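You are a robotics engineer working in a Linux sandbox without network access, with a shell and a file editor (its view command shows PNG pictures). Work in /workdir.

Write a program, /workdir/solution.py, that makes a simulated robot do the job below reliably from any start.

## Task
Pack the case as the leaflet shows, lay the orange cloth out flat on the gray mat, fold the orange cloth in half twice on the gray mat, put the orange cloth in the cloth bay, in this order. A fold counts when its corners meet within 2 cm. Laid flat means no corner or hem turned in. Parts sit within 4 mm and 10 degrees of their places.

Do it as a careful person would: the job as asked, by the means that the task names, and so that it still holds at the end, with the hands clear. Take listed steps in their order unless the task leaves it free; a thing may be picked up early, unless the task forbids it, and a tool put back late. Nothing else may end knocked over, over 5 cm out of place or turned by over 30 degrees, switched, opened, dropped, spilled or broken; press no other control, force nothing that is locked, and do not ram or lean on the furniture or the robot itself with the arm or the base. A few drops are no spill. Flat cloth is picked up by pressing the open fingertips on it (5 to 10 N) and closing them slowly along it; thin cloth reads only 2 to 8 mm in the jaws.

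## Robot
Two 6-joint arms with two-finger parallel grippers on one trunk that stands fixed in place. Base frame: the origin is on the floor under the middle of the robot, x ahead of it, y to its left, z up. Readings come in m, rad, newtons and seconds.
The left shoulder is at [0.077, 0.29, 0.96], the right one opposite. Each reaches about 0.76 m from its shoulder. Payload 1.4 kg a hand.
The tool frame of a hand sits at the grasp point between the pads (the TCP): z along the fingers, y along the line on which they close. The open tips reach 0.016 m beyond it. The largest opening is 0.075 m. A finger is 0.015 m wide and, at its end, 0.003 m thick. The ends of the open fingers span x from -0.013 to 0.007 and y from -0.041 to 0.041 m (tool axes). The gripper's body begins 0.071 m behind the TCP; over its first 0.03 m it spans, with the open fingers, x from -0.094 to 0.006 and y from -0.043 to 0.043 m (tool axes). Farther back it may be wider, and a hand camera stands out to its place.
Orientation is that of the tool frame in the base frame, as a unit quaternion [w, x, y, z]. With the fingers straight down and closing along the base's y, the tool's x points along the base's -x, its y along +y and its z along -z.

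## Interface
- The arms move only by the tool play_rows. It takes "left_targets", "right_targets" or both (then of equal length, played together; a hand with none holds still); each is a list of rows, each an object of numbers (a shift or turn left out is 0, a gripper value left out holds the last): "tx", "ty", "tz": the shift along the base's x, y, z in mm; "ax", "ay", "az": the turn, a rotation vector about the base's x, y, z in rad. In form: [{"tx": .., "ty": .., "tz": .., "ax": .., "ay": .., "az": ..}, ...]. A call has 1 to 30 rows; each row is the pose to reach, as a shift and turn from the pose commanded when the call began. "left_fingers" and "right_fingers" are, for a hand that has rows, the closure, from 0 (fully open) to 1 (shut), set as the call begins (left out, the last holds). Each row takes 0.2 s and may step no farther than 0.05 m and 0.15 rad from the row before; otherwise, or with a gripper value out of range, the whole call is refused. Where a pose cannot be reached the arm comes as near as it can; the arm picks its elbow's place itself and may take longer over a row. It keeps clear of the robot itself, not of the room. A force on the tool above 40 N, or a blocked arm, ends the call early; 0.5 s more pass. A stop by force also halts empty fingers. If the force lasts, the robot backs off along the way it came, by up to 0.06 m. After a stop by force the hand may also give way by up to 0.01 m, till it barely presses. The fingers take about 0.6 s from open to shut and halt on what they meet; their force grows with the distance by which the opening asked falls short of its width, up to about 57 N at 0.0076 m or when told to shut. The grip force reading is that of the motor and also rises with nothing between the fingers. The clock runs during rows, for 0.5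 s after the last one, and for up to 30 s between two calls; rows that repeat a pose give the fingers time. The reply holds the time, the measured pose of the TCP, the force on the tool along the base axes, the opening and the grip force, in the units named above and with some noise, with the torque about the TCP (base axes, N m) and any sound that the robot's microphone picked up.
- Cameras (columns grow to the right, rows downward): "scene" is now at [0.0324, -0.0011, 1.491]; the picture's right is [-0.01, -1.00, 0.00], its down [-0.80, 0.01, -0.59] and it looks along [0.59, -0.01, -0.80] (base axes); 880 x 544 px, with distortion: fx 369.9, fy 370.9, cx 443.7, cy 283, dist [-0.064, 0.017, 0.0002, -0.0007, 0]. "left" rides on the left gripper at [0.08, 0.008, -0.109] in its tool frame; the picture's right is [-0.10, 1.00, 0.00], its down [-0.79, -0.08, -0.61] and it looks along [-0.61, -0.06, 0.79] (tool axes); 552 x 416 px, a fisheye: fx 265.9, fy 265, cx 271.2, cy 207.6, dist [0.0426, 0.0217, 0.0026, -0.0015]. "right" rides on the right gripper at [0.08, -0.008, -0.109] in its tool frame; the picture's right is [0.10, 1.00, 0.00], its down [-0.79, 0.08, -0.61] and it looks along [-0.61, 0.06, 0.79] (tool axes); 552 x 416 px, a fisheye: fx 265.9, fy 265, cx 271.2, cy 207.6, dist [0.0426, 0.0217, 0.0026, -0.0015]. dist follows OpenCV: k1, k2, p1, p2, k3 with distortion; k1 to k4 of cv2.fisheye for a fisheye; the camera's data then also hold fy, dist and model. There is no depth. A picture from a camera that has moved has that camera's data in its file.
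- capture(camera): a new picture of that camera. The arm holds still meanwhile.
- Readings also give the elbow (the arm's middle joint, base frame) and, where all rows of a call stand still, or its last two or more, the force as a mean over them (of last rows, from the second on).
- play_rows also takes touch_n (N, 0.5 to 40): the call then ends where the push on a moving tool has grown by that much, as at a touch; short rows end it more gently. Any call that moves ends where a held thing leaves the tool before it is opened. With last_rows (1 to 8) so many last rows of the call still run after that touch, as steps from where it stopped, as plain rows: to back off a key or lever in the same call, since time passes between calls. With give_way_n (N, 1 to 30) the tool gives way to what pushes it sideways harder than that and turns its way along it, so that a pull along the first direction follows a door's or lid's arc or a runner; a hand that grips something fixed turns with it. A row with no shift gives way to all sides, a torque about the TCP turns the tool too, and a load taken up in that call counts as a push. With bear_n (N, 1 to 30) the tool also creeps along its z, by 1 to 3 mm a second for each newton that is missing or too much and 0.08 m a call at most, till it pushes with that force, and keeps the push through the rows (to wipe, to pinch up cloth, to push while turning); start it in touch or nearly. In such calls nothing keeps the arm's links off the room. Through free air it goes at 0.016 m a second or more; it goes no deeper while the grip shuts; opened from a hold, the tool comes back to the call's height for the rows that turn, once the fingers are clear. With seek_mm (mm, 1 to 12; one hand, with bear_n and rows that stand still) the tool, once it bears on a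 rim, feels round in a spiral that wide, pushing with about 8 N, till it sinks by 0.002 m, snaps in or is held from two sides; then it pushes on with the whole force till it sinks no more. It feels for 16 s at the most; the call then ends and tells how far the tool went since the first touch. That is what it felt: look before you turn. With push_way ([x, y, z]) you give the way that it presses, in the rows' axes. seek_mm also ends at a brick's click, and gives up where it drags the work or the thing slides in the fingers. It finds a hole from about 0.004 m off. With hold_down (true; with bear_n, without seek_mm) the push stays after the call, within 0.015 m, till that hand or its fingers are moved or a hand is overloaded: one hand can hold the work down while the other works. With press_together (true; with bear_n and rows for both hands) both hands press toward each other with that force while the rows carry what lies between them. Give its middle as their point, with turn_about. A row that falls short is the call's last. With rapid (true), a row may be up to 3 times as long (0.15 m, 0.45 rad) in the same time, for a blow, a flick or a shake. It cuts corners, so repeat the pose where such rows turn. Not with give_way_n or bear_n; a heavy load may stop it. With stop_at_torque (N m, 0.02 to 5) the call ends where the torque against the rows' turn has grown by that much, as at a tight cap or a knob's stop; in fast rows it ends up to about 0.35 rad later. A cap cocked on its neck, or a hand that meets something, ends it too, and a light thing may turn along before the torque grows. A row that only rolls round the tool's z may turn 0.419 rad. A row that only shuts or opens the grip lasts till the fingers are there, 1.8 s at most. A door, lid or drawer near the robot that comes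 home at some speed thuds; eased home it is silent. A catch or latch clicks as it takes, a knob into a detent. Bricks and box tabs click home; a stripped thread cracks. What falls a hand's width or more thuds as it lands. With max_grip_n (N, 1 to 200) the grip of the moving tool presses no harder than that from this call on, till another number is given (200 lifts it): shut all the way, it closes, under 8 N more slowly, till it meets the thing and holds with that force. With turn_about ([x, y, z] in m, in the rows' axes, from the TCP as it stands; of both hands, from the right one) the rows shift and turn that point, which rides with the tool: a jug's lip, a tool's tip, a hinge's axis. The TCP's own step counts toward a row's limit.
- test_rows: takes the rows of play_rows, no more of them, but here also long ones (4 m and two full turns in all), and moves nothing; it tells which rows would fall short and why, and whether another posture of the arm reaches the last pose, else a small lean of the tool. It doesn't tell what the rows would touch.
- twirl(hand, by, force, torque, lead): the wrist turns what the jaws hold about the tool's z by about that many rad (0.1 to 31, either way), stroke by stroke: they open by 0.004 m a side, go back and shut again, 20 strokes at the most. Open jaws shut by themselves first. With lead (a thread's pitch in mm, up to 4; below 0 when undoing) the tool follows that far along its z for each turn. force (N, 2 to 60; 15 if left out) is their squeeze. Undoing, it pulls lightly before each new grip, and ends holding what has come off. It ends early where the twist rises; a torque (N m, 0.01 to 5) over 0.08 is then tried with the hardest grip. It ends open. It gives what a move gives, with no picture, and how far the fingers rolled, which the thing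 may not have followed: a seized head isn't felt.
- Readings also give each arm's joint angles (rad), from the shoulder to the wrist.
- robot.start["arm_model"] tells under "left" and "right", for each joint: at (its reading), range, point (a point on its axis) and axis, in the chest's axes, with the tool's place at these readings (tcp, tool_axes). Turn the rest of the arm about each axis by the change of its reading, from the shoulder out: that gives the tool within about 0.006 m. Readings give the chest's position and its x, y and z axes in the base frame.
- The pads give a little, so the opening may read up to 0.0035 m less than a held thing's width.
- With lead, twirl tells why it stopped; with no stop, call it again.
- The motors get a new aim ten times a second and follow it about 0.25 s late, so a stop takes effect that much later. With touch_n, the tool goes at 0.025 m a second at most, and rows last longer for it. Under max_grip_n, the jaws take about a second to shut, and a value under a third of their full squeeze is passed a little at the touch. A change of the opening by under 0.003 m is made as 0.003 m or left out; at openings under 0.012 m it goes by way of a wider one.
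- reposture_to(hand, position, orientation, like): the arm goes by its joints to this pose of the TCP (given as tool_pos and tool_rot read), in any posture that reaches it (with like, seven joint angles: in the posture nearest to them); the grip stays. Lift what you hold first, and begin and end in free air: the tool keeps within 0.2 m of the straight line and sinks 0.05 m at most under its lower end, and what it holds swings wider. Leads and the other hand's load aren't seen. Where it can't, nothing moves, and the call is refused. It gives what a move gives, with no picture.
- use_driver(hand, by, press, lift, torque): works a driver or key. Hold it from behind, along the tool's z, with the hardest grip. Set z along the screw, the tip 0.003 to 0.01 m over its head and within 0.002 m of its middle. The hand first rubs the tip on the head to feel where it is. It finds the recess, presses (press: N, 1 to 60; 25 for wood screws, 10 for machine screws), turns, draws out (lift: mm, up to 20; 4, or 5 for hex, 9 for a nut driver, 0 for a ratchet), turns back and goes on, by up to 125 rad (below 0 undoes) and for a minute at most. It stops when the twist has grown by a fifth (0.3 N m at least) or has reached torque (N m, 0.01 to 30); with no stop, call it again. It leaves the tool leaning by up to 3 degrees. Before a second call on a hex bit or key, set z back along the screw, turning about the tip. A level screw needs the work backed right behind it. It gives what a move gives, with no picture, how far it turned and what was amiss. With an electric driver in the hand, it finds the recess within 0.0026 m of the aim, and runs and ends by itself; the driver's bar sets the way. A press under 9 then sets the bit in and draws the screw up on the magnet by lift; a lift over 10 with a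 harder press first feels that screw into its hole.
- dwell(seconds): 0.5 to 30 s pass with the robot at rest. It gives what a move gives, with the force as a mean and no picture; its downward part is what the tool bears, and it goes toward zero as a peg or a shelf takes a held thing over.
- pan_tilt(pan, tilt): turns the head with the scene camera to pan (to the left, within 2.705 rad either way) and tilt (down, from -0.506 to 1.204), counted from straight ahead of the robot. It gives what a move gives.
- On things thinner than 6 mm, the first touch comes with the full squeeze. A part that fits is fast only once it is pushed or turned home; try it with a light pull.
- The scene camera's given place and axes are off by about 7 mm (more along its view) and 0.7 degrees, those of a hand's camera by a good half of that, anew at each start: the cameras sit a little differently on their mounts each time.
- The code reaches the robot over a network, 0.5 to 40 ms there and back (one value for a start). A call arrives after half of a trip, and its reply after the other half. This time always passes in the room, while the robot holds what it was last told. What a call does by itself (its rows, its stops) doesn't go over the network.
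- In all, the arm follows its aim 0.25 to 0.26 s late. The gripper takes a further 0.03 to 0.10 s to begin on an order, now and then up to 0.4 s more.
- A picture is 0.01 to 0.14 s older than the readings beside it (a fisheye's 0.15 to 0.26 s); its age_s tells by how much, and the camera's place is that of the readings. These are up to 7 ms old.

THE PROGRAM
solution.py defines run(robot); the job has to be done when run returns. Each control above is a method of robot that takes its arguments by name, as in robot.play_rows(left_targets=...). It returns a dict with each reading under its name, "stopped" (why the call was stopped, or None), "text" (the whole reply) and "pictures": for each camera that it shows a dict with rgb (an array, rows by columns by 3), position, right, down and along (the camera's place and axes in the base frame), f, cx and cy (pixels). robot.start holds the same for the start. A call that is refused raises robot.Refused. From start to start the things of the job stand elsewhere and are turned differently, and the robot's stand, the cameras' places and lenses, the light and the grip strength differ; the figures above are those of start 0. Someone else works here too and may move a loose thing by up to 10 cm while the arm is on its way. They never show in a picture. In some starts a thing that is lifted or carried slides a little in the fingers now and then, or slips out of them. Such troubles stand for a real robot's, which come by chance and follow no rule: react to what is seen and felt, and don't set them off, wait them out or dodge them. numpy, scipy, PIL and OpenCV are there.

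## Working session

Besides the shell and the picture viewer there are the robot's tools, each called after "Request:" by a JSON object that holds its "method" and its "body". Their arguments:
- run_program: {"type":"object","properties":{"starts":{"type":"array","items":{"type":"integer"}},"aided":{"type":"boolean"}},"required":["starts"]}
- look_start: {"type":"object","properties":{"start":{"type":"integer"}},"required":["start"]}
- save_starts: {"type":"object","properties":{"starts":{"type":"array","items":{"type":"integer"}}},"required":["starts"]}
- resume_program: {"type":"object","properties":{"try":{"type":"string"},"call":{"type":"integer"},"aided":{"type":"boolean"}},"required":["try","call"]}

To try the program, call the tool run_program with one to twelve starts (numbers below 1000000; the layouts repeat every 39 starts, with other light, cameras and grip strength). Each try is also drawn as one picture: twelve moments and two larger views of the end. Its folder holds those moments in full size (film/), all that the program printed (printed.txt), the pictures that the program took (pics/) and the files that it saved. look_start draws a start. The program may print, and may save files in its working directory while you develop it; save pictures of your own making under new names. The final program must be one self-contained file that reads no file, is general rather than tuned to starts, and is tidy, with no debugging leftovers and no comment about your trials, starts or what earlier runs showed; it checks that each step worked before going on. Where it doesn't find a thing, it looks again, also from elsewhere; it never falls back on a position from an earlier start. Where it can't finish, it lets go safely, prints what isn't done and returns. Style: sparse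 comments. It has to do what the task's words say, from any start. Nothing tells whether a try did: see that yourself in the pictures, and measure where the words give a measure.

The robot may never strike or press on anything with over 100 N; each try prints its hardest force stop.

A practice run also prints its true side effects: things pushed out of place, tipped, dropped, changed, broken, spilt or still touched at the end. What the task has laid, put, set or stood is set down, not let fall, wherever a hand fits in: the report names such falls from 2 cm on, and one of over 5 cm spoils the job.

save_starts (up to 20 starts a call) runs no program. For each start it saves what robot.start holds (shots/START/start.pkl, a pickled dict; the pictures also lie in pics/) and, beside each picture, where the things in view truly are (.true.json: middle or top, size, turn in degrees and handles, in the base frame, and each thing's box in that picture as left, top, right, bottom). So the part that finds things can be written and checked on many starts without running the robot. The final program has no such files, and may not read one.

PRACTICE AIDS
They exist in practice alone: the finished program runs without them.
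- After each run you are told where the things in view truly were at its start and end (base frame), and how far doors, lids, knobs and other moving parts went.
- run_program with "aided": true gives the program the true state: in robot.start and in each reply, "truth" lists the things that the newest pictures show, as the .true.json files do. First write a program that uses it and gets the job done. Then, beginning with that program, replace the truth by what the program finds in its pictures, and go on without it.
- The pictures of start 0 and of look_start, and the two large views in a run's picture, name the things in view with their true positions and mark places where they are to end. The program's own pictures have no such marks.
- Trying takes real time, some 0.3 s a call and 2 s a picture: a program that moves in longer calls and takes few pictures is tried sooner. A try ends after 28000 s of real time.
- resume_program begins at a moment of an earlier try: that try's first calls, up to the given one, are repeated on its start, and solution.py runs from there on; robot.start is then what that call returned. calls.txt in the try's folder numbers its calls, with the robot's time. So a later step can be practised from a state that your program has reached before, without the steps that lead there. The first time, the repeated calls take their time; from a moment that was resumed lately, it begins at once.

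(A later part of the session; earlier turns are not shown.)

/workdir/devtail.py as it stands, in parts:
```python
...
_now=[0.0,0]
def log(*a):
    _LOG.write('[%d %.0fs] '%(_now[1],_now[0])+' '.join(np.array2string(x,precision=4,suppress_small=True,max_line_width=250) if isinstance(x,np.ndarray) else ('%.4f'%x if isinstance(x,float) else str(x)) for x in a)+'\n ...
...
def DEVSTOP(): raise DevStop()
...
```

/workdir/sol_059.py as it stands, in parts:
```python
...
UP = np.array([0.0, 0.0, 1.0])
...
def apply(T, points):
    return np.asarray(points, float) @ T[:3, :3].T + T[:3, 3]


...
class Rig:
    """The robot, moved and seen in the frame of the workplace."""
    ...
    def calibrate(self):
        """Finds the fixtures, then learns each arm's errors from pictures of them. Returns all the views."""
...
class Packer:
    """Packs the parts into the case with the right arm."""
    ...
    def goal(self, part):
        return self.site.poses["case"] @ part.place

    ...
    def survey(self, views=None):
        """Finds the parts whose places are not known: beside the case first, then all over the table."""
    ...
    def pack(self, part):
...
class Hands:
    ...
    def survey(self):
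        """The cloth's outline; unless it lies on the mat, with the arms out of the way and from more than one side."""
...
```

```bash
cd /workdir && cat src/g_pack.py
```

```text
POCKET_DEPTH = 0.0173
# The leaflet's steps: part, its place in the case, its turn there, the height at which it starts to go in.
LEAFLET = [
    [("splicing roll", (*SHORT_PEG[:2], FOAM_Z), 0.0, SHORT_PEG[2]),
     ("red leader roll", (*TALL_PEG[:2], FOAM_Z), 0.0, TALL_PEG[2]),
     ("splicing block", (*SLOT, FOAM_Z - POCKET_DEPTH), np.pi / 2, FOAM_Z)],
    [("oil bottle", (*POCKETS["oil bottle"][:2], FOAM_Z - POCKET_DEPTH), 0.0, FOAM_Z),
     ("head brush", (*POCKETS["head brush"][:2], FOAM_Z - POCKET_DEPTH), 0.0, FOAM_Z),
     ("green leader roll", (*TALL_PEG[:2], FOAM_Z + 0.016), 0.0, TALL_PEG[2])],
    [("swab tube", (*POCKETS["swab tube"][:2], FOAM_Z - POCKET_DEPTH), 0.0, FOAM_Z),
     ("cleaner bottle", (*POCKETS["cleaner bottle"][:2], FOAM_Z - POCKET_DEPTH), 0.0, FOAM_Z)]]
SURE, OUTLINED, LET_GO = 0.72, 0.31, 0.002
# Where to aim beside a part's place, try after try, in mm along the tool's x and y.
TRIES = ((0, 0), (0, 0), (-1.3, 0), (1.3, 0), (-2.6, 0), (2.6, 0), (0, 1.2), (0, -1.2))


class Part:
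    def __init__(self, name, place, turn, mouth):
        self.name, self.shape, self.place, self.mouth = name, SHAPES[name], pose(place, rot_z(turn)), mouth
        self.T, self.packed = None, False

    @property
    def centre(self):
        return apply(self.T, self.shape.height / 2 * UP)

    @property
    def upright(self):
        return self.T[2, 2] > 0.8

    def body(self, T=None):
        return apply(self.T if T is None else T, self.shape.hull)


class Setback(Exception):
    """An attempt that failed and can be made again."""


class Packer:
    """Packs the parts into the case with the right arm."""

    def __init__(self, rig):
        self.rig, self.arm, self.site = rig, rig.right, rig.site
        self.steps = [[Part(*row) for row in step] for step in LEAFLET]
        self.parts = [part for step in self.steps for part in step]
        self.held, self.load, self.outline, self.sureness = None, None, None, 0.0

    def others(self, part=None):
        return [other for other in self.parts if other is not part and other.T is not None]

    def goal(self, part):
        return self.site.poses["case"] @ part.place

    def look(self, part=None, pressing=False):
        """A picture from the hand, with what stands before the given part marked as hiding it."""
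        own = [] if part is None else [part.body() if self.load is None else apply(self.arm.T, self.load)]
        view = self.rig.look(self.arm, [other.body()[::4] for other in self.others(part)] + own, pressing)
        return self.hiding(view, part, *own) if own else view

    def hiding(self, view, part, behind):
        view = copy.copy(view)
        for body in (other.body()[::4] for other in self.others(part)):
            if norm(body.mean(0) - view.eye) < norm(behind.mean(0) - view.eye) and body[:, 2].max() > behind[:, 2].min():
                view.cover(body, 2)
        return view

    def tour(self, stops):
        views = []
        for x, y, yaw in stops:
            self.travel(self.rig.hover(self.arm, apply(self.site.poses["case"], (x, y, 0.95)), yaw), OPEN)
            views.append(self.look())
        return views

    # Finding the parts

    def adopt(self, part, views, spots):
        """Looks for the part at these spots; takes the best sighting that is sure and not inside another part."""
        taken = [other.centre for other in self.others(part)]
        for sighting in seek(views, self.site, part.shape, spots):
            if (sighting.score > SURE and sighting.fit.share > OUTLINED
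                    and all(norm(sighting.centre - centre) > 0.015 for centre in taken)):
                part.T, part.packed = sighting.T, False
                log('found', part.name, sighting.centre, 'up', sighting.T[2, 2], sighting.colour, sighting.fit.share)  # DEV
                if isinstance(part.shape, Block):
                    self.find_groove(part, views)
                return True
        return False

    @staticmethod
    def find_groove(part, views):
        flipped = part.T @ pose(part.shape.height * UP, rot([np.pi, 0, 0]))
        this, other = (part.shape.grooved(views, T) for T in (part.T, flipped))
        if (0.08 if this is None else this) < (0.08 if other is None else other):
            part.T = flipped

    def survey(self, views=None):
        """Finds the parts whose places are not known: beside the case first, then all over the table."""
        near = [(0.06, -0.21, 0.5), (-0.02, -0.25, -0.9), (-0.04, -0.26, 1.2), (-0.06, -0.17, -1.4)]
        wide = [(0.0, -0.02, 0.0), (-0.02, 0.05, 1.0), (0.05, -0.3, -1.4), (0.04, -0.12, 1.4)]
        beside, beyond = table_spots(self.site), table_spots(self.site, (-0.2, 0.16), (-0.11, 0.5))
        for stops, spots in (([], beside), (near, beside), (wide, np.vstack([beside, beyond]))):
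            if stops or views:
                views = (list(views or []) if stops is not near else []) + self.tour(stops)
                if stops is wide:
                    self.rig.park([self.arm])
                    self.rig.face(apply(self.site.poses["case"], (0, -0.1, TABLE_Z)))
                    views.append(self.rig.scene())
                for part in self.parts:
                    if part.T is None and not self.sits(part, views):
                        self.adopt(part, views, spots)
            if all(part.T is not None for part in self.parts):
                return

    def keep_track(self, view, point):
        """Forgets the places of the loose parts near this point that are no longer where they were."""
        for other in self.others():
            if not other.packed and norm(other.centre - point) < 0.14:
                colour, sight = (float(v[0]) for v in likeness([view], self.site, other.shape, other.T))
                if sight > 0.8 and colour < 0.0:
                    seen = sight_near([view], self.site, other.shape, other.T)
                    log('not as before', other.name, colour, sight, seen.colour, seen.fit.share, (seen.centre - other.centre) * 1000)  # DEV
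                    if max(seen.fit.share, seen.score - 0.1) < 0.45 or norm(seen.centre - other.centre) > 0.005:
                        other.T = None

    def sits(self, part, views):
        """Whether the views show the part at its place."""
        goal = self.goal(part)
        seen = Sighting(views, self.site, part.shape, goal, spread(0.0012, 0.03), above=FOAM_Z)
        log('sits', part.name, gap(goal, seen.T) * 1000, seen.colour, seen.fit.share, seen.sight) if seen.score > 0 else 0  # DEV
        if seen.score > 0.5:
            part.T, part.packed = goal, True
        return seen.score > 0.5

    # Moving

    def travel(self, T, opening=None, then=()):
        """Straight up over all the parts, across to above the pose, and down through it and any further poses."""
        arm, rig = self.arm, self.rig
        for height in CLEAR_Z + np.arange(0.0, 0.1, 0.02):
            start, end = (lifted(P, OPEN, self.load, height) for P in (arm.T, T))
            path = rig.line(arm, [start if arm.ease(start) > -0.06 else lifted(arm.T, OPEN, self.load)], 0.025)
            across = rig.swing(arm, end if arm.ease(end) > -0.06 else lifted(T, OPEN, self.load), start=path[-1])
            if all(norm(gap(P, lifted(P, OPEN, self.load, CLEAR_Z - 0.012))) < 1e-6 for P in map(arm.true_at, across)):
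                break
        if opening is not None and opening > arm.width and norm(gap(arm.T, start)) > 0.01:
            self.checked(rig.play({arm: path}))
            path = []
        path += across + rig.line(arm, [T, *then], 0.02, across[-1])
        self.checked(rig.play({arm: path + path[-1:]}, opening))

    @staticmethod
    def checked(stopped):
        if stopped:
            raise Setback(stopped)

    def plan(self, part, barred=(), aside=False):
        """A grasp and the tool's poses to pick and to place: in the case if it can be, else at a better spot."""
        shape, planner = part.shape, Planner(self.arm, Room(self.site, [p.body()[::3] for p in self.others(part)]))
        planner.barred = list(barred)
        spins = [pose(np.zeros(3), rot_z(angle)) for angle in shape.spins]

        def spots(axes):
            return [(T := self.standing(shape, spot, rot_z(yaw) @ axes),
                     cost + 4 * (norm(T[:2, 2]) - T[:2, 2] @ unit(self.arm.base[:2] - T[:2, 3])))
                    for spot, cost in self.free_spots(part) for yaw in np.arange(12) * np.pi / 6]

        if part.upright:
            ways = (shape, plain_grasps(shape), [part.T @ spin for spin in spins])
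            home = [(shifted(self.goal(part), LET_GO * UP) @ spin, 0.0) for spin in spins]
            return (not aside and planner.carry(*ways, home)) or planner.carry(*ways, spots(np.eye(3)))
        overturned = part.T[2, 2] < -0.8
        lying = rot(np.cross(vec(0, 1, 0) if overturned else unit(part.T[2, :3] * (1, 1, 0)), UP) * np.pi / 2)
        ways = (shape, turning_grasps(shape, part.T), [part.T])
        return ((not overturned and planner.carry(*ways, spots(np.eye(3)), 1.0))
                or planner.carry(*ways, spots(lying), 1.0))

    def standing(self, shape, spot, axes):
        T = pose(spot, axes) @ pose(-shape.height / 2 * UP)
        return shifted(T, (spot[2] - apply(T, shape.hull)[:, 2].min()) * UP)

    def free_spots(self, part):
        """A few level places with room around them, each with a cost."""
        spots = table_spots(self.site, (-0.14, 0.13), (-0.36, 0.07))[::7]
        ring = ring_edge(np.zeros(3), 0.045, ANY, 12)[:, :3]
        level = np.abs(self.site.floor(spots[:, None] + ring) - spots[:, 2:]).max(1) < 0.001
        spots = spots[level & (spots[:, 2] < FOAM_Z)]
        room = np.min([np.linalg.norm((spots - other.centre)[:, :2], axis=1) for other in self.others(part)], 0)
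        in_case = self.site.within("case", spots, CASE_HALF) * (6.0 if isinstance(part.shape, Block) else 1.0)
        costs = (20 * np.maximum(0.13 - room, 0) + in_case
                 + 6 * np.abs(np.linalg.norm((spots - self.arm.base)[:, :2], axis=1) - 0.35))
        order = np.argsort(costs + 100 * (room < 0.07))
        return [(spots[k], costs[k]) for k in order[apart(spots[order], 0.06, 3)]]

    def choose(self, part, aside=False):
        """A plan that the robot itself finds clear of its own body, or None."""
        barred = []
        while len(barred) < 12 and (found := self.plan(part, barred, aside)):
            blocked = [T for T in found[2:] if not self.rig.reachable(
                self.arm, self.rig.swing(self.arm, lifted(T, OPEN)) + [self.arm.joints_for(T)[0]])]
            log('plan', part.name, found[0], [np.r_[T[:3, 3], np.arccos(-T[2, 2]), np.arctan2(-T[1, 0], -T[0, 0])].round(3).tolist() for T in found[2:]], 'blocked', len(blocked))  # DEV
            if not blocked:
                return (part, *found[1:])
            barred += blocked
        return None

    def next_move(self, part):
        """The plan for this part or, where it is hemmed in, for moving a neighbour aside."""
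        for other in sorted(self.others(), key=lambda other: norm(other.centre - part.centre)):
            if not other.packed and norm(other.centre - part.centre) < 0.13:
                if move := self.choose(other, aside=other is not part):
                    return move
        part.T = None
        raise Setback("no grasp of the %s is in reach" % part.name)

    def pick(self, part, grasp, pick):
        arm, rig = self.arm, self.rig
        top, found = part.body()[:, 2].max(), False
        for height in (CLEAR_Z, top + 0.012):
            high = lifted(pick, OPEN, z=height)
            if height < CLEAR_Z:
                self.checked(rig.move(arm, [high], 0.02, rest=1))
            else:
                self.travel(high, grasp.opening)
            view, known = self.look(part), len(self.others())
            self.keep_track(view, part.centre)
            if len(self.others()) < known:
                raise Setback("a part was moved")
            seen = sight_near([view], self.site, part.shape, part.T)
            log('near', part.name, (seen.centre - part.centre) * 1000, seen.colour, seen.fit.share, seen.sight, view.located)  # DEV
            if seen.score > 0.55 and seen.sight > 0.4:
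                T = aligned(seen.T, part.T, part.shape)
                part.T, pick = T, T @ inverse(part.T) @ pick
            found = found or seen.sight < 0.4 or (seen.score > 0.5 and seen.fit.share > 0.2)
        if not found:
            part.T = None
            raise Setback("the %s is not where it was seen" % part.name)
        self.checked(rig.line_up(arm, pick, 0.0014))
        rig.hold([arm], 0.0, 2)
        log('grip', arm.width, grasp.width, arm.squeeze, gap(pick, arm.T) * 1000)  # DEV
        if not -0.006 < arm.width - grasp.width < 0.004:
            self.let_go(part, grasp.opening)
            raise Setback("the %s was not gripped" % part.name)
        held = inverse(arm.T) @ part.T
        self.keep(part, shifted(held, (0, -apply(held, apply(grasp.T, PAD))[1], 0)))
        self.anchor(part, self.look(part), part.T[2, 3])

    def keep(self, part, held):
        self.held, self.load = held, apply(held, part.shape.hull[::4])

    def anchor(self, part, view, z):
        """Learns how the part sits in the fingers, from a picture in which it rests at a known height."""
        T = view.tool @ self.held
        seen = Sighting([view], self.site, part.shape, shifted(T, (z - T[2, 3]) * UP),
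                        spread((0.002, 0.002, 0.0002), (0.003, 0.003, 0.02)))
        log('anchor', part.name, gap(self.held, inverse(view.tool) @ seen.T) * 1000, seen.colour, seen.fit.share, view.located)  # DEV
        self.keep(part, inverse(view.tool) @ seen.T)
        self.trace(part, view)

    def trace(self, part, view):
        T = view.tool @ self.held
        self.outline = placed(traced(view, part.shape.edges(T, view)), inverse(T))

    def watch(self, part, grasp, pressing=False):
        """Looks whether the part has slid in the fingers since; returns the view."""
        if self.arm.width < grasp.width - 0.007:
            self.let_go(part, OPEN)
            raise Setback("the %s slipped out" % part.name)
        view = self.look(part, pressing)
        if len(self.outline) < 14:
            self.trace(part, view)
        T, axes = view.tool @ self.held, np.kron(np.eye(2), view.tool[:3, :3])
        cov = axes @ spread((0.006, 0.0005, 0.007), (0.01, 0.15, 0.02)) @ axes.T

        def edges_of(P, _):
            return placed(self.outline, P)

        still = Fit([view], edges_of, T, 1e-6 * cov, (2,))
        log('   still', still.share, len(self.outline), view.located)  # DEV
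        self.sureness = still.share if still.expected > 12 else 1.0
        if still.share < 0.6 and still.expected > 12:
            slid = Fit([view], edges_of, search_pose([view], edges_of, T, cov), cov, (4, 3, 2), T, 0.3)
            log('   slid?', slid.share, gap(self.held, inverse(view.tool) @ slid.T) * 1000)  # DEV
            if slid.share > max(still.share + 0.25, 0.55):
                self.keep(part, inverse(view.tool) @ slid.T)
                self.sureness = slid.share
        return view

    def askew(self, part):
        """Whether the block may have pivoted in the fingers, as it does where one end meets the slot's rim."""
        return isinstance(part.shape, Block) and (self.sureness < 0.45 or (self.arm.T @ self.held)[2, 2] < np.cos(0.09))

    def let_go(self, part, opening):
        self.rig.hold([self.arm], opening, 2)
        self.load, part.T = None, None
        self.rig.move(self.arm, [shifted(self.arm.T, 0.015 * UP)], 0.008, free=False)
        self.rig.move(self.arm, [lifted(self.arm.T, opening)], 0.025)

    def tool_for(self, part, T, z):
        """The tool's pose that holds the part at this pose, raised or lowered to this height."""
        T = aligned(T, self.arm.T @ self.held, part.shape)
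        return shifted(T, (z - T[2, 3]) * UP) @ inverse(self.held)

    def sink(self, depth, rock=0.0):
        """Goes straight on down, rocking the part about its middle if asked."""
        arm = self.arm
        low, pivot = shifted(arm.true_at(arm.aimed), -depth * UP), pose(arm.at - 0.025 * UP)
        turns = [(rock * np.cos(a), rock * np.sin(a), 0) for a in np.arange(9) * np.pi / 2] if rock else []
        self.checked(self.rig.move(arm, [low] + [pivot @ pose(np.zeros(3), rot(turn)) @ inverse(pivot) @ low
                                                 for turn in turns] + [low], 0.004, rest=1, free=False))

    def enter(self, part, grasp, goal, may_anchor):
        """One try at the mouth of the part's place; tells whether the part went in."""
        arm, rig = self.arm, self.rig
        for _ in range(2):
            self.checked(rig.line_up(arm, self.tool_for(part, goal, part.mouth + 0.003), 0.0009))
            self.watch(part, grasp)
            miss = gap(arm.T, self.tool_for(part, goal, part.mouth + 0.003))
            log('miss', miss * 1000)  # DEV
            if norm(miss[:2]) < 0.001:
                break
        self.sink(0.01 - miss[2])
        log('pushed', gap(arm.T, self.tool_for(part, goal, part.mouth - 0.007)) * 1000, arm.force)  # DEV
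        if (arm.T @ self.held)[2, 3] < part.mouth - 0.0055:
            return True
        view = self.watch(part, grasp, pressing=True)
        depth = part.mouth - (view.tool @ self.held)[2, 3]
        log('depth', depth * 1000, gap(view.tool, self.tool_for(part, goal, part.mouth)) * 1000)  # DEV
        if depth < 0.0035 and view.located and may_anchor:
            self.anchor(part, view, part.mouth)
        return depth >= 0.0035

    def seat(self, part, grasp, goal):
        """Lowers the entered part to the bottom; tells whether it got there."""
        arm = self.arm
        self.sink((arm.true_at(arm.aimed) @ self.held)[2, 3] - goal[2, 3])
        for rock in (0.0, 0.03, 0.06):
            if rock:
                self.sink(0.003, rock)
            height = (self.watch(part, grasp, pressing=True).tool @ self.held)[2, 3] - goal[2, 3]
            log('down', height * 1000, ((arm.T @ self.held)[2, 3] - goal[2, 3]) * 1000, arm.force)  # DEV
            if height < 0.003:
                return not self.askew(part)
        return False

    def insert(self, part, grasp, goal):
        arm = self.arm
        self.travel(shifted(goal, (part.mouth + 0.014 - goal[2, 3]) * UP) @ inverse(self.held))
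        self.watch(part, grasp)
        for k, (x, y) in enumerate(TRIES):
            aim = shifted(goal, (x * unit(np.cross(arm.T[:3, 1], UP)) + y * arm.T[:3, 1]) / 1000)
            if self.enter(part, grasp, aim, k == 0) and self.seat(part, grasp, goal):
                self.let_go(part, grasp.letting_go)
                if not self.sits(part, [self.look()]):
                    raise Setback("the %s is not at its place" % part.name)
                return
            if self.askew(part):
                self.checked(self.rig.move(arm, [shifted(arm.T, 0.03 * UP)], 0.008, free=False))
                break
            self.checked(self.rig.move(arm, [self.tool_for(part, aim, part.mouth + 0.008)], 0.008, free=False))
        raise Setback("the %s does not go in" % part.name)

    def set_down(self, part, grasp, T):
        self.travel(shifted(T, 0.016 * UP) @ inverse(self.held))
        self.watch(part, grasp)
        self.checked(self.rig.line_up(self.arm, self.tool_for(part, T, T[2, 3] + 0.003), 0.002))
        self.sink((self.arm.T @ self.held)[2, 3] - T[2, 3] + 0.001)
        self.let_go(part, grasp.opening)
        part.T = T

    def carry(self, part, grasp, pick, place):
        """Takes the part to its place in the case or to another spot; after a setback, back to where it stood."""
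        part.T = pick @ inverse(grasp.T)
        self.pick(part, grasp, pick)
        target, origin = place @ inverse(grasp.T), self.arm.T @ self.held
        try:
            if norm((target - self.goal(part))[:3, 3]) < 2 * LET_GO:
                self.insert(part, grasp, shifted(target, -LET_GO * UP))
            else:
                self.set_down(part, grasp, target)
        finally:
            if self.load is not None:
                self.set_down(part, grasp, origin)

    def pack(self, part):
        for _ in range(12):
            try:
                if any(other.T is None for other in self.parts):
                    self.survey()
                if part.packed:
                    return
                if part.T is None:
                    raise Setback("the %s was not found" % part.name)
                self.carry(*self.next_move(part))
            except (Setback, Unfinished) as setback:
                log('SETBACK', setback)  # DEV
                print("Trying again:", setback)
                if self.load is not None:
                    break
        if not part.packed:
            raise Unfinished("the %s is not packed" % part.name)

    def strays(self):
        """Looks the packed case over; returns the parts that are missing in it and turn up elsewhere."""
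        views = self.tour([(-0.04, -0.09, -0.7), (-0.04, 0.07, 0.7)])
        topmost = {tuple(part.place[:2, 3]): part for part in self.parts}.values()
        missing = [part for part in topmost
                   if not self.sits(part, [self.hiding(view, part, part.body()) for view in views])]
        log('missing', [part.name for part in missing])  # DEV
        for part in missing:
            part.T = None
        self.survey()
        for part in missing:
            if part.T is None:
                part.T = self.goal(part)
        return [part for part in missing if not part.packed]

    def do(self, views):
        self.survey([view for view in views if getattr(view, "located", True)])
        for part in self.parts:
            self.pack(part)
        for part in self.strays():
            self.pack(part)

    def give_up(self):
        """Sets down what the hand still holds, right where it is."""
        if self.load is not None:
            body = apply(self.arm.T, self.load)
            down = (self.site.floor(body) - body[:, 2]).max() * UP
            self.rig.move(self.arm, [shifted(self.arm.T, down)], 0.008, free=False)
            self.let_go(self.parts[0], OPEN)


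def aligned(T, like, shape):
    """The pose T of a part, spun about its own axis, if it is round, to lie as near as it can to another."""
    if isinstance(shape, Block):
        return T
    own = T[:3, :3].T @ like[:3, :3]
    return T @ pose(np.zeros(3), rot_z(np.arctan2(own[1, 0] - own[0, 1], own[0, 0] + own[1, 1])))
```

View /workdir/runs/059_start77/film.png

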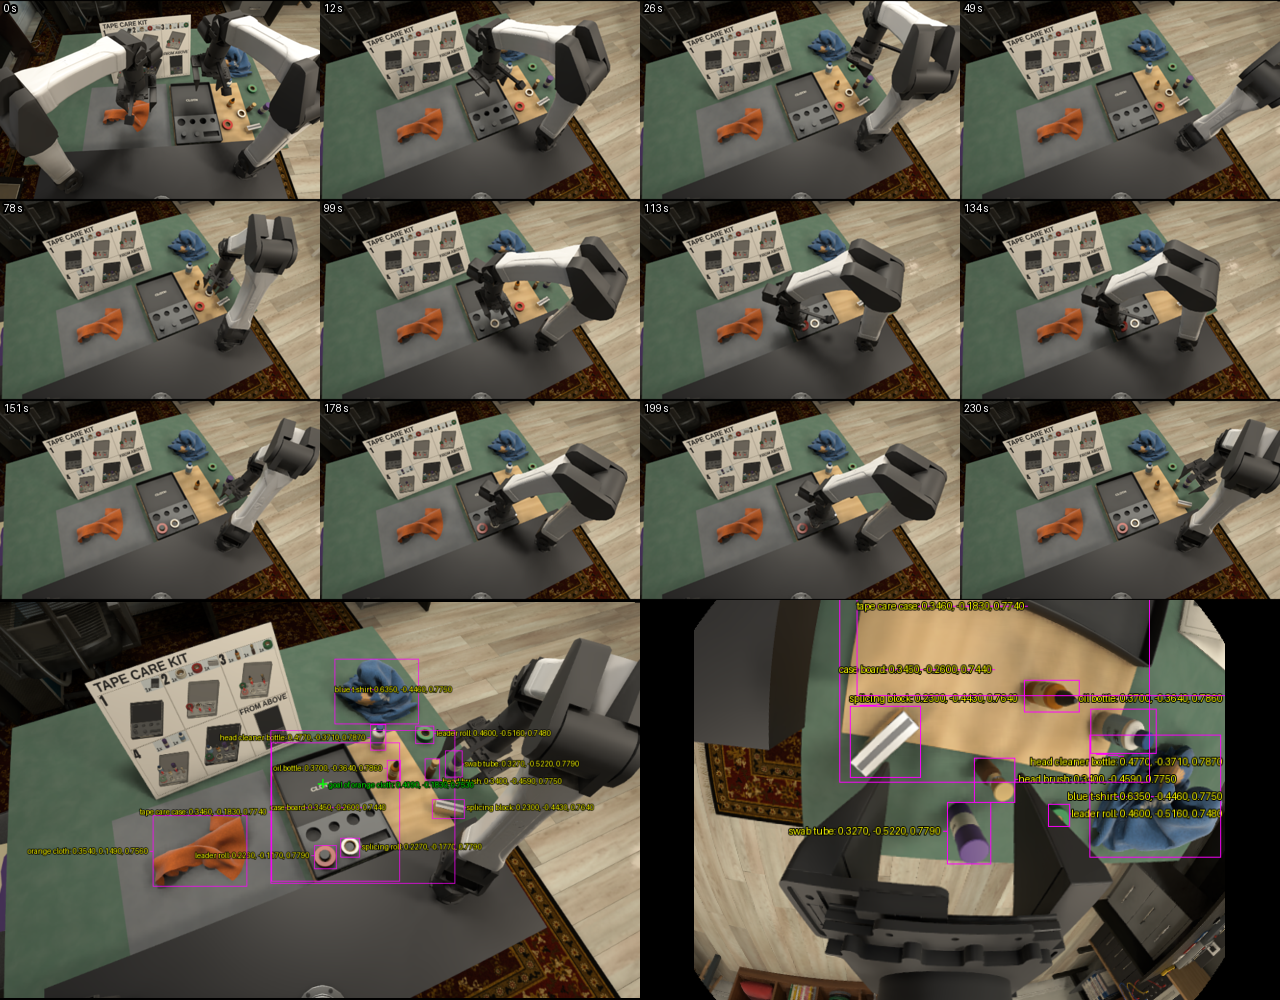

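View /workdir/runs/059_start82/film.png

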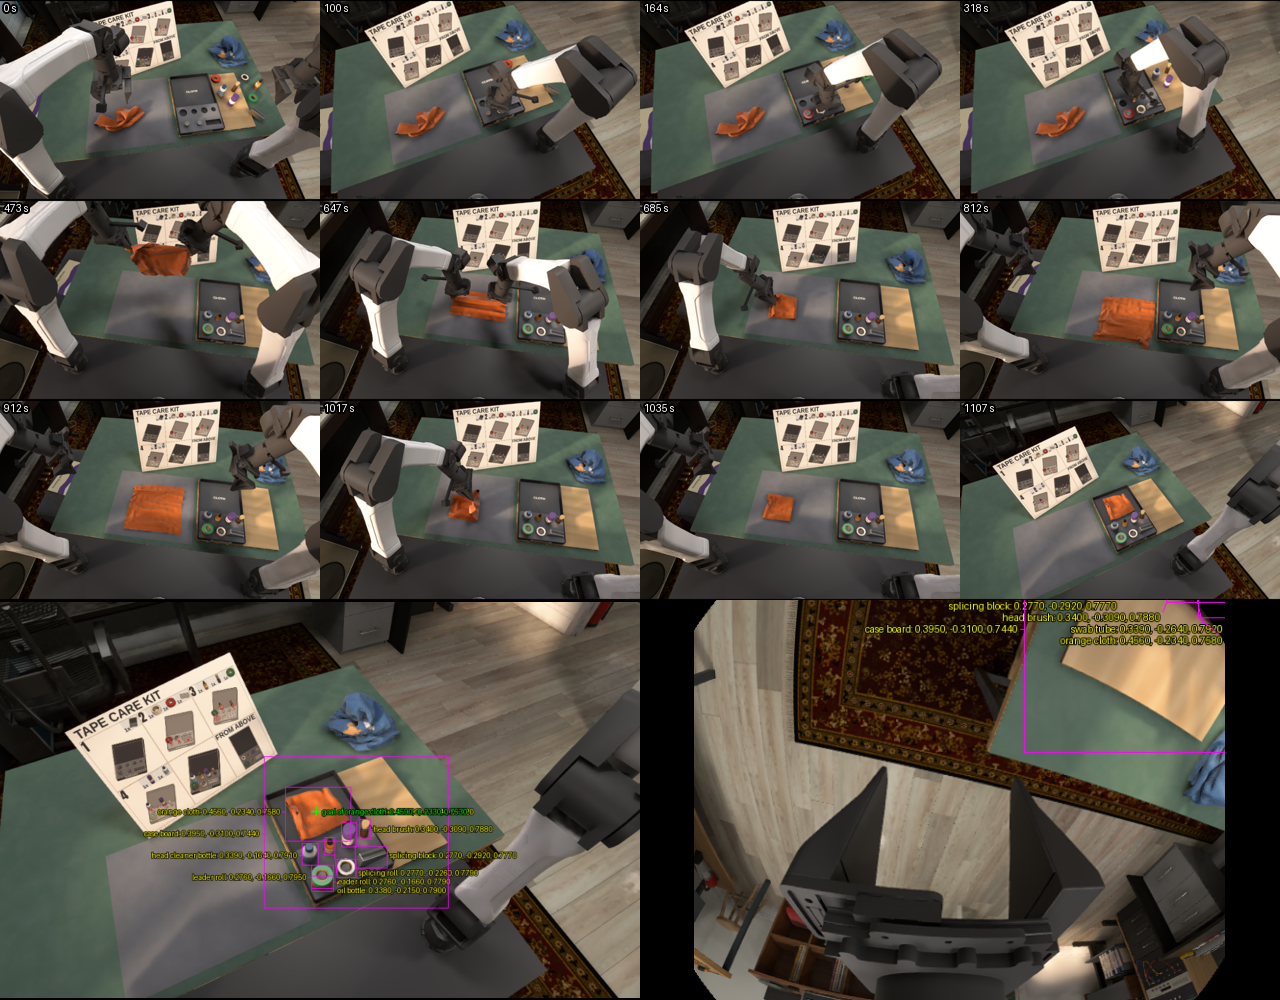

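```bash
cd /workdir && tail -75 runs/059_start77/calls.txt | cut -c1-150 | tr '\n' ';' | cut -c1-3500; echo; cat runs/059_start77/printed.txt; cat mk.sh /tmp/full.py /tmp/x.py; cat devtail.py; ls runs | tail -40 | tr '\n' ' '; ls runs/058_start0 runs/056_start65 runs/054_start52
```

```text
77 131.5 s capture;78 132.7 s play_rows;79 134.2 s play_rows;80 134.3 s capture;81 135.9 s play_rows;82 138.1 s play_rows;83 138.1 s capture;84 139.5 s play_rows;85 140.7 s play_rows;86 141.9 s play_rows;87 142.0 s capture;88 142.2 s test_rows;89 142.2 s test_rows;90 147.4 s play_rows;91 147.5 s capture;92 149.2 s play_rows;93 149.3 s capture;94 151.4 s play_rows;95 152.6 s play_rows;96 152.6 s capture;97 159.4 s play_rows;98 161.2 s play_rows;99 161.2 s capture;100 162.8 s play_rows;101 162.8 s capture;102 164.4 s play_rows;103 166.0 s play_rows;104 167.6 s play_rows;105 169.1 s play_rows;106 169.2 s capture;107 170.8 s play_rows;108 170.8 s capture;109 172.2 s play_rows;110 173.8 s play_rows;111 175.4 s play_rows;112 176.9 s play_rows;113 178.5 s play_rows;114 178.5 s capture;115 180.1 s play_rows;116 180.2 s capture;117 181.3 s play_rows;118 182.9 s play_rows;119 182.9 s capture;120 184.5 s play_rows;121 184.5 s capture;122 185.7 s play_rows;123 187.2 s play_rows;124 187.3 s capture;125 188.9 s play_rows;126 188.9 s capture;127 190.1 s play_rows;128 191.7 s play_rows;129 193.2 s play_rows;130 193.3 s capture;131 194.9 s play_rows;132 194.9 s capture;133 196.1 s play_rows;134 197.7 s play_rows;135 199.2 s play_rows;136 199.2 s capture;137 200.9 s play_rows;138 200.9 s capture;139 202.7 s play_rows;140 202.7 s capture;141 207.6 s play_rows;142 207.6 s capture;143 214.6 s play_rows;144 214.6 s capture;145 216.5 s play_rows;146 223.2 s play_rows;147 224.6 s play_rows;148 226.0 s play_rows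;149 227.3 s play_rows;150 229.1 s play_rows;151 230.2 s play_rows;

Trying again: stopped in row 5 (right hand): the held thing left the tool; the commanded pose is now the measured one
Stopped: the splicing block is not packed. Not done: the splicing block, the oil bottle, the head brush, the green leader roll, the swab tube, the cleaner bottle, the cloth.
#!/bin/bash
cat /workdir/src/[a-y]_*.py /workdir/devtail.py $1 > /workdir/solution.py; python3 -m py_compile /workdir/solution.py; date
PICS=('shut',)
LIMIT=750
def experiment(robot):
    MAIN(robot); log('END')
PICS=('arrived','shut')
LIMIT=400
def experiment(robot):
    rig=quick(robot); ClothJob(rig,packed_bodies(rig)).do(); log('DONE')

# ---- dev only ----
import pickle, time as _time, traceback, os
_LOG=open('log.txt','w')
_now=[0.0,0]
def log(*a):
    _LOG.write('[%d %.0fs] '%(_now[1],_now[0])+' '.join(np.array2string(x,precision=4,suppress_small=True,max_line_width=250) if isinstance(x,np.ndarray) else ('%.4f'%x if isinstance(x,float) else str(x)) for x in a)+'\n'); _LOG.flush()
KEEP=False
class Tap:
    def __init__(s,robot):
        s.r=robot; s.start=robot.start; s.Refused=robot.Refused; s.rec=[]; s.truth=robot.start.get('truth'); s.hook=None
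    def __getattr__(s,n):
        f=getattr(s.r,n)
        def g(**k):
            _now[1]+=1
            r=f(**k); _now[0]=r.get('time',_now[0])
            if r.get('truth'): s.truth=r['truth']
            if r.get('stopped'): log('  STOP',r['stopped'][:250])
            for l in r.get('text','').split('\n'):
                if 'as far as the arm' in l and n!='test_rows': log('  SHORT',l[:200])
            s.rec.append((n,k,r if KEEP else {a:b for a,b in r.items() if a!='pictures'})); return r
        return g
def checkpoint(name,rig,**extra):
    rb=rig.robot; rig.robot=None
    try: pickle.dump((_now[1],dict(site=rig.site.__dict__,fix=rig.scene_fix,arms={n:{k:v for k,v in a.__dict__.items() if k!='chain'} for n,a in rig.arms.items()},start=rb.start0 if 'start0' in rb.__dict__ else rb.start,extra=extra)),open('cp_%s.pkl'%name,'wb'))
    finally: rig.robot=rb
    log('checkpoint',name,'call',_now[1])
def restore(robot,path):
    n,d=pickle.load(open(path,'rb')); now=robot.start; robot.start=d['start']; robot.start0=d['start']; rig=Rig(robot); _now[1]=n
    rig.site=Site.__new__(Site); rig.site.__dict__.update(d['site']); rig.scene_fix=d['fix']
    for k,a in rig.arms.items():
        a.__dict__.update(d['arms'][k])
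        if 'aimed' not in d['arms'][k]: a.rest_at(a.command)
    return rig,d['extra']
_V={}; _look=Rig.look; _scene=Rig.scene
def _keep(rig,v):
    d=pack_views([v])[0]; d['rgb']=cv2.imencode('.jpg',d['rgb'],[1,95])[1].tobytes(); d['blind']=np.packbits(d['blind']); _V[_now[1]]=d; _V['site']=rig.site.__dict__; return v
Rig.look=lambda self,*a,**k:_keep(self,_look(self,*a,**k))
Rig.scene=lambda self,*a,**k:_keep(self,_scene(self,*a,**k))
MAIN=run
def run(robot):
    robot=Tap(robot); t=_time.time()
    try: experiment(robot)
    except DevStop: log("DEVSTOP")
    except Exception:
        log(traceback.format_exc()); print(traceback.format_exc()[-600:])
    finally:
        log('wall',_time.time()-t); pickle.dump((robot.start,robot.rec),open('rec.pkl','wb')); pickle.dump(_V,open('views.pkl','wb'))
def pack_views(views): return [{k:v for k,v in w.__dict__.items() if k not in ('_tones','shades')} for w in views]
def unpack_views(ds):
    out=[]
    for d in ds:
        v=View.__new__(View); v.__dict__.update(d); v._tones={}; v.shades=None; out.append(v)
        if isinstance(v.rgb,bytes): v.rgb=cv2.imdecode(np.frombuffer(v.rgb,np.uint8),1); v.blind=np.unpackbits(v.blind)[:v.height*v.width].reshape(v.height,v.width)>0
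    return out
START=int(os.path.basename(os.getcwd()).split('start')[-1]) if 'start' in os.path.basename(os.getcwd()) else -1
def quick(robot):
    """calibration from the 008 runs, without the tour"""
    if not os.path.exists('/workdir/runs/008_start%d/cp_cal.pkl'%START):
        rig=Rig(robot); rig.calibrate(); T0[0]=_now[0]; return rig
    n,d=pickle.load(open('/workdir/runs/008_start%d/cp_cal.pkl'%START,'rb')); rig=Rig(robot)
    rig.site=Site.__new__(Site); rig.site.__dict__.update(d['site']); rig.scene_fix=d['fix']
    for k,a in rig.arms.items():
        for key in ('errors','cov','mount'): setattr(a,key,d['arms'][k][key])
    rig.go({arm: shifted(arm.T, (0, 0, max(0.0, 0.97 - arm.at[2]))) for arm in rig.arms.values()}, OPEN)
    rig.park(rig.arms.values()); rig.face(apply(rig.site.poses['mat'],(0,-0.06,TABLE_Z)))
    return rig
def true_cloth(rig,note=''):
    T=rig.robot.truth; m=[t for t in rig.robot.start.get('truth',T) if t['name']=='gray mat'][0]['top']
    c=[t for t in T if t['name']=='orange cloth']
    if not c: log(note,'cloth not in truth'); return None,None
    c=c[0]; own=np.array(c['own_corners'])-(m[0],m[1],0)
    log(note,'TRUE open',c['lies_open'],'top',c['top_z'],'corners',(own-(0,0,TABLE_Z)).round(3).__mul__(1000).astype(int).tolist())
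    D=np.sort(np.linalg.norm(own[:,None]-own,axis=2)[np.triu_indices(4,1)])
    if D[1]<0.06: log(note,'MEET',(D[D<0.1]*1000).round(1))
    M=rig.site.poses['mat']
    return apply(M,own),apply(M,np.array(c['centre'])-(m[0],m[1],0))
PICS=0
HOOK=None
def peek(H,note,arms=()):
    if PICS and (PICS is True or PICS==1 or note in PICS):
        H.rig.scene(); true_cloth(H.rig,note)
        for a in arms: H.rig.robot.capture(camera=a.name)

class DevStop(Exception): pass
def DEVSTOP(): raise DevStop()
T0=[0.0]; LIMIT=420
def packed_bodies(rig):
    P=Packer(rig); return [p.body(P.goal(p))[::3] for p in P.parts]

def thaw(robot,n):
    """go on from a resumed moment that has no checkpoint"""
    _,d=pickle.load(open('/workdir/runs/008_start%d/cp_cal.pkl'%START,'rb')); robot.start=d['start']; robot.start0=d['start']; rig=Rig(robot); _now[1]=n
    rig.site=Site.__new__(Site); rig.site.__dict__.update(d['site']); rig.scene_fix=d['fix']
    r=robot.dwell(seconds=0.5); T0[0]=_now[0]
    for k,a in rig.arms.items():
        for key in ('errors','cov','mount'): setattr(a,key,d['arms'][k][key])
        a.take(r); a.rest_at(a.read)
    return rig
INSPECT=False
def inspect(H,quad):
    if not INSPECT: return
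    rig=H.rig; arm=rig.left; c=quad[3].point
    for yaw,lean,off in ((0,0,(0.02,-0.02)),(-1.2,0,(0.02,-0.03)),(-0.7,-0.3,(0.01,-0.02))):
        T=nib_poses(c+(*off,0.035),vec(yaw,lean,0))[0]
        if arm.ease(T)<0: log('inspect out of reach',yaw); continue
        rig.go({arm:shifted(T,0.05*UP)},OPEN); rig.move(arm,[T],rest=1); rig.look(arm); log('INSPECT',_now[1],yaw); rig.move(arm,[shifted(T,0.05*UP)])
    H.stand_by([arm])
FORCE_REDO=[]
056_start65 056_start7 056_start72 056_start8 057_start0 057_start1 057_start11 057_start14 057_start19 057_start25 057_start32 057_start33 057_start35 057_start4 057_start7 057_start8 058_start0 058_start1 058_start11 058_start14 058_start19 058_start25 058_start32 058_start33 058_start35 058_start4 058_start7 058_start8 059_start76 059_start77 059_start78 059_start79 059_start80 059_start81 059_start82 059_start83 059_start84 059_start85 059_start86 059_start87 runs/054_start52:
calls.txt
cp_f1.pkl
cp_f2.pkl
cp_flat.pkl
cp_packed.pkl
film.png
log.txt
printed.txt
rec.pkl
solution.py
views.pkl

runs/056_start65:
calls.txt
film.png
log.txt
printed.txt
rec.pkl
solution.py
views.pkl

runs/058_start0:
calls.txt
cp_f1.pkl
cp_f2.pkl
cp_flat.pkl
film.png
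log.txt
printed.txt
rec.pkl
solution.py
views.pkl
```

```bash
cd /workdir && cat > /tmp/pk.py <<'EOF'
LIMIT=270
_plook=Packer.look
def _pl(self,part=None,pressing=False):
    if _now[0]>LIMIT: DEVSTOP()
    v=_plook(self,part,pressing)
    if part is not None and self.load is not None and isinstance(part.shape,Block):
        T=v.tool@self.held; log('  BELIEF',(apply(T,part.shape.height/2*UP)-apply(self.goal(part),part.shape.height/2*UP))*1000,'tilt',T[2,:2],'tool z',v.tool[:3,2],'y',v.tool[:3,1])
    return v
Packer.look=_pl
def experiment(robot):
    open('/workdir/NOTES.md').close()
    rig=Rig(robot); views=rig.calibrate(); P=Packer(rig); P.survey([v for v in views if getattr(v,'located',True)])
    for part in P.parts[:3]: P.pack(part)
    log('DONE')
EOF
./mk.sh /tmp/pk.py
```

```text
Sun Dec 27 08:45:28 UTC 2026
```

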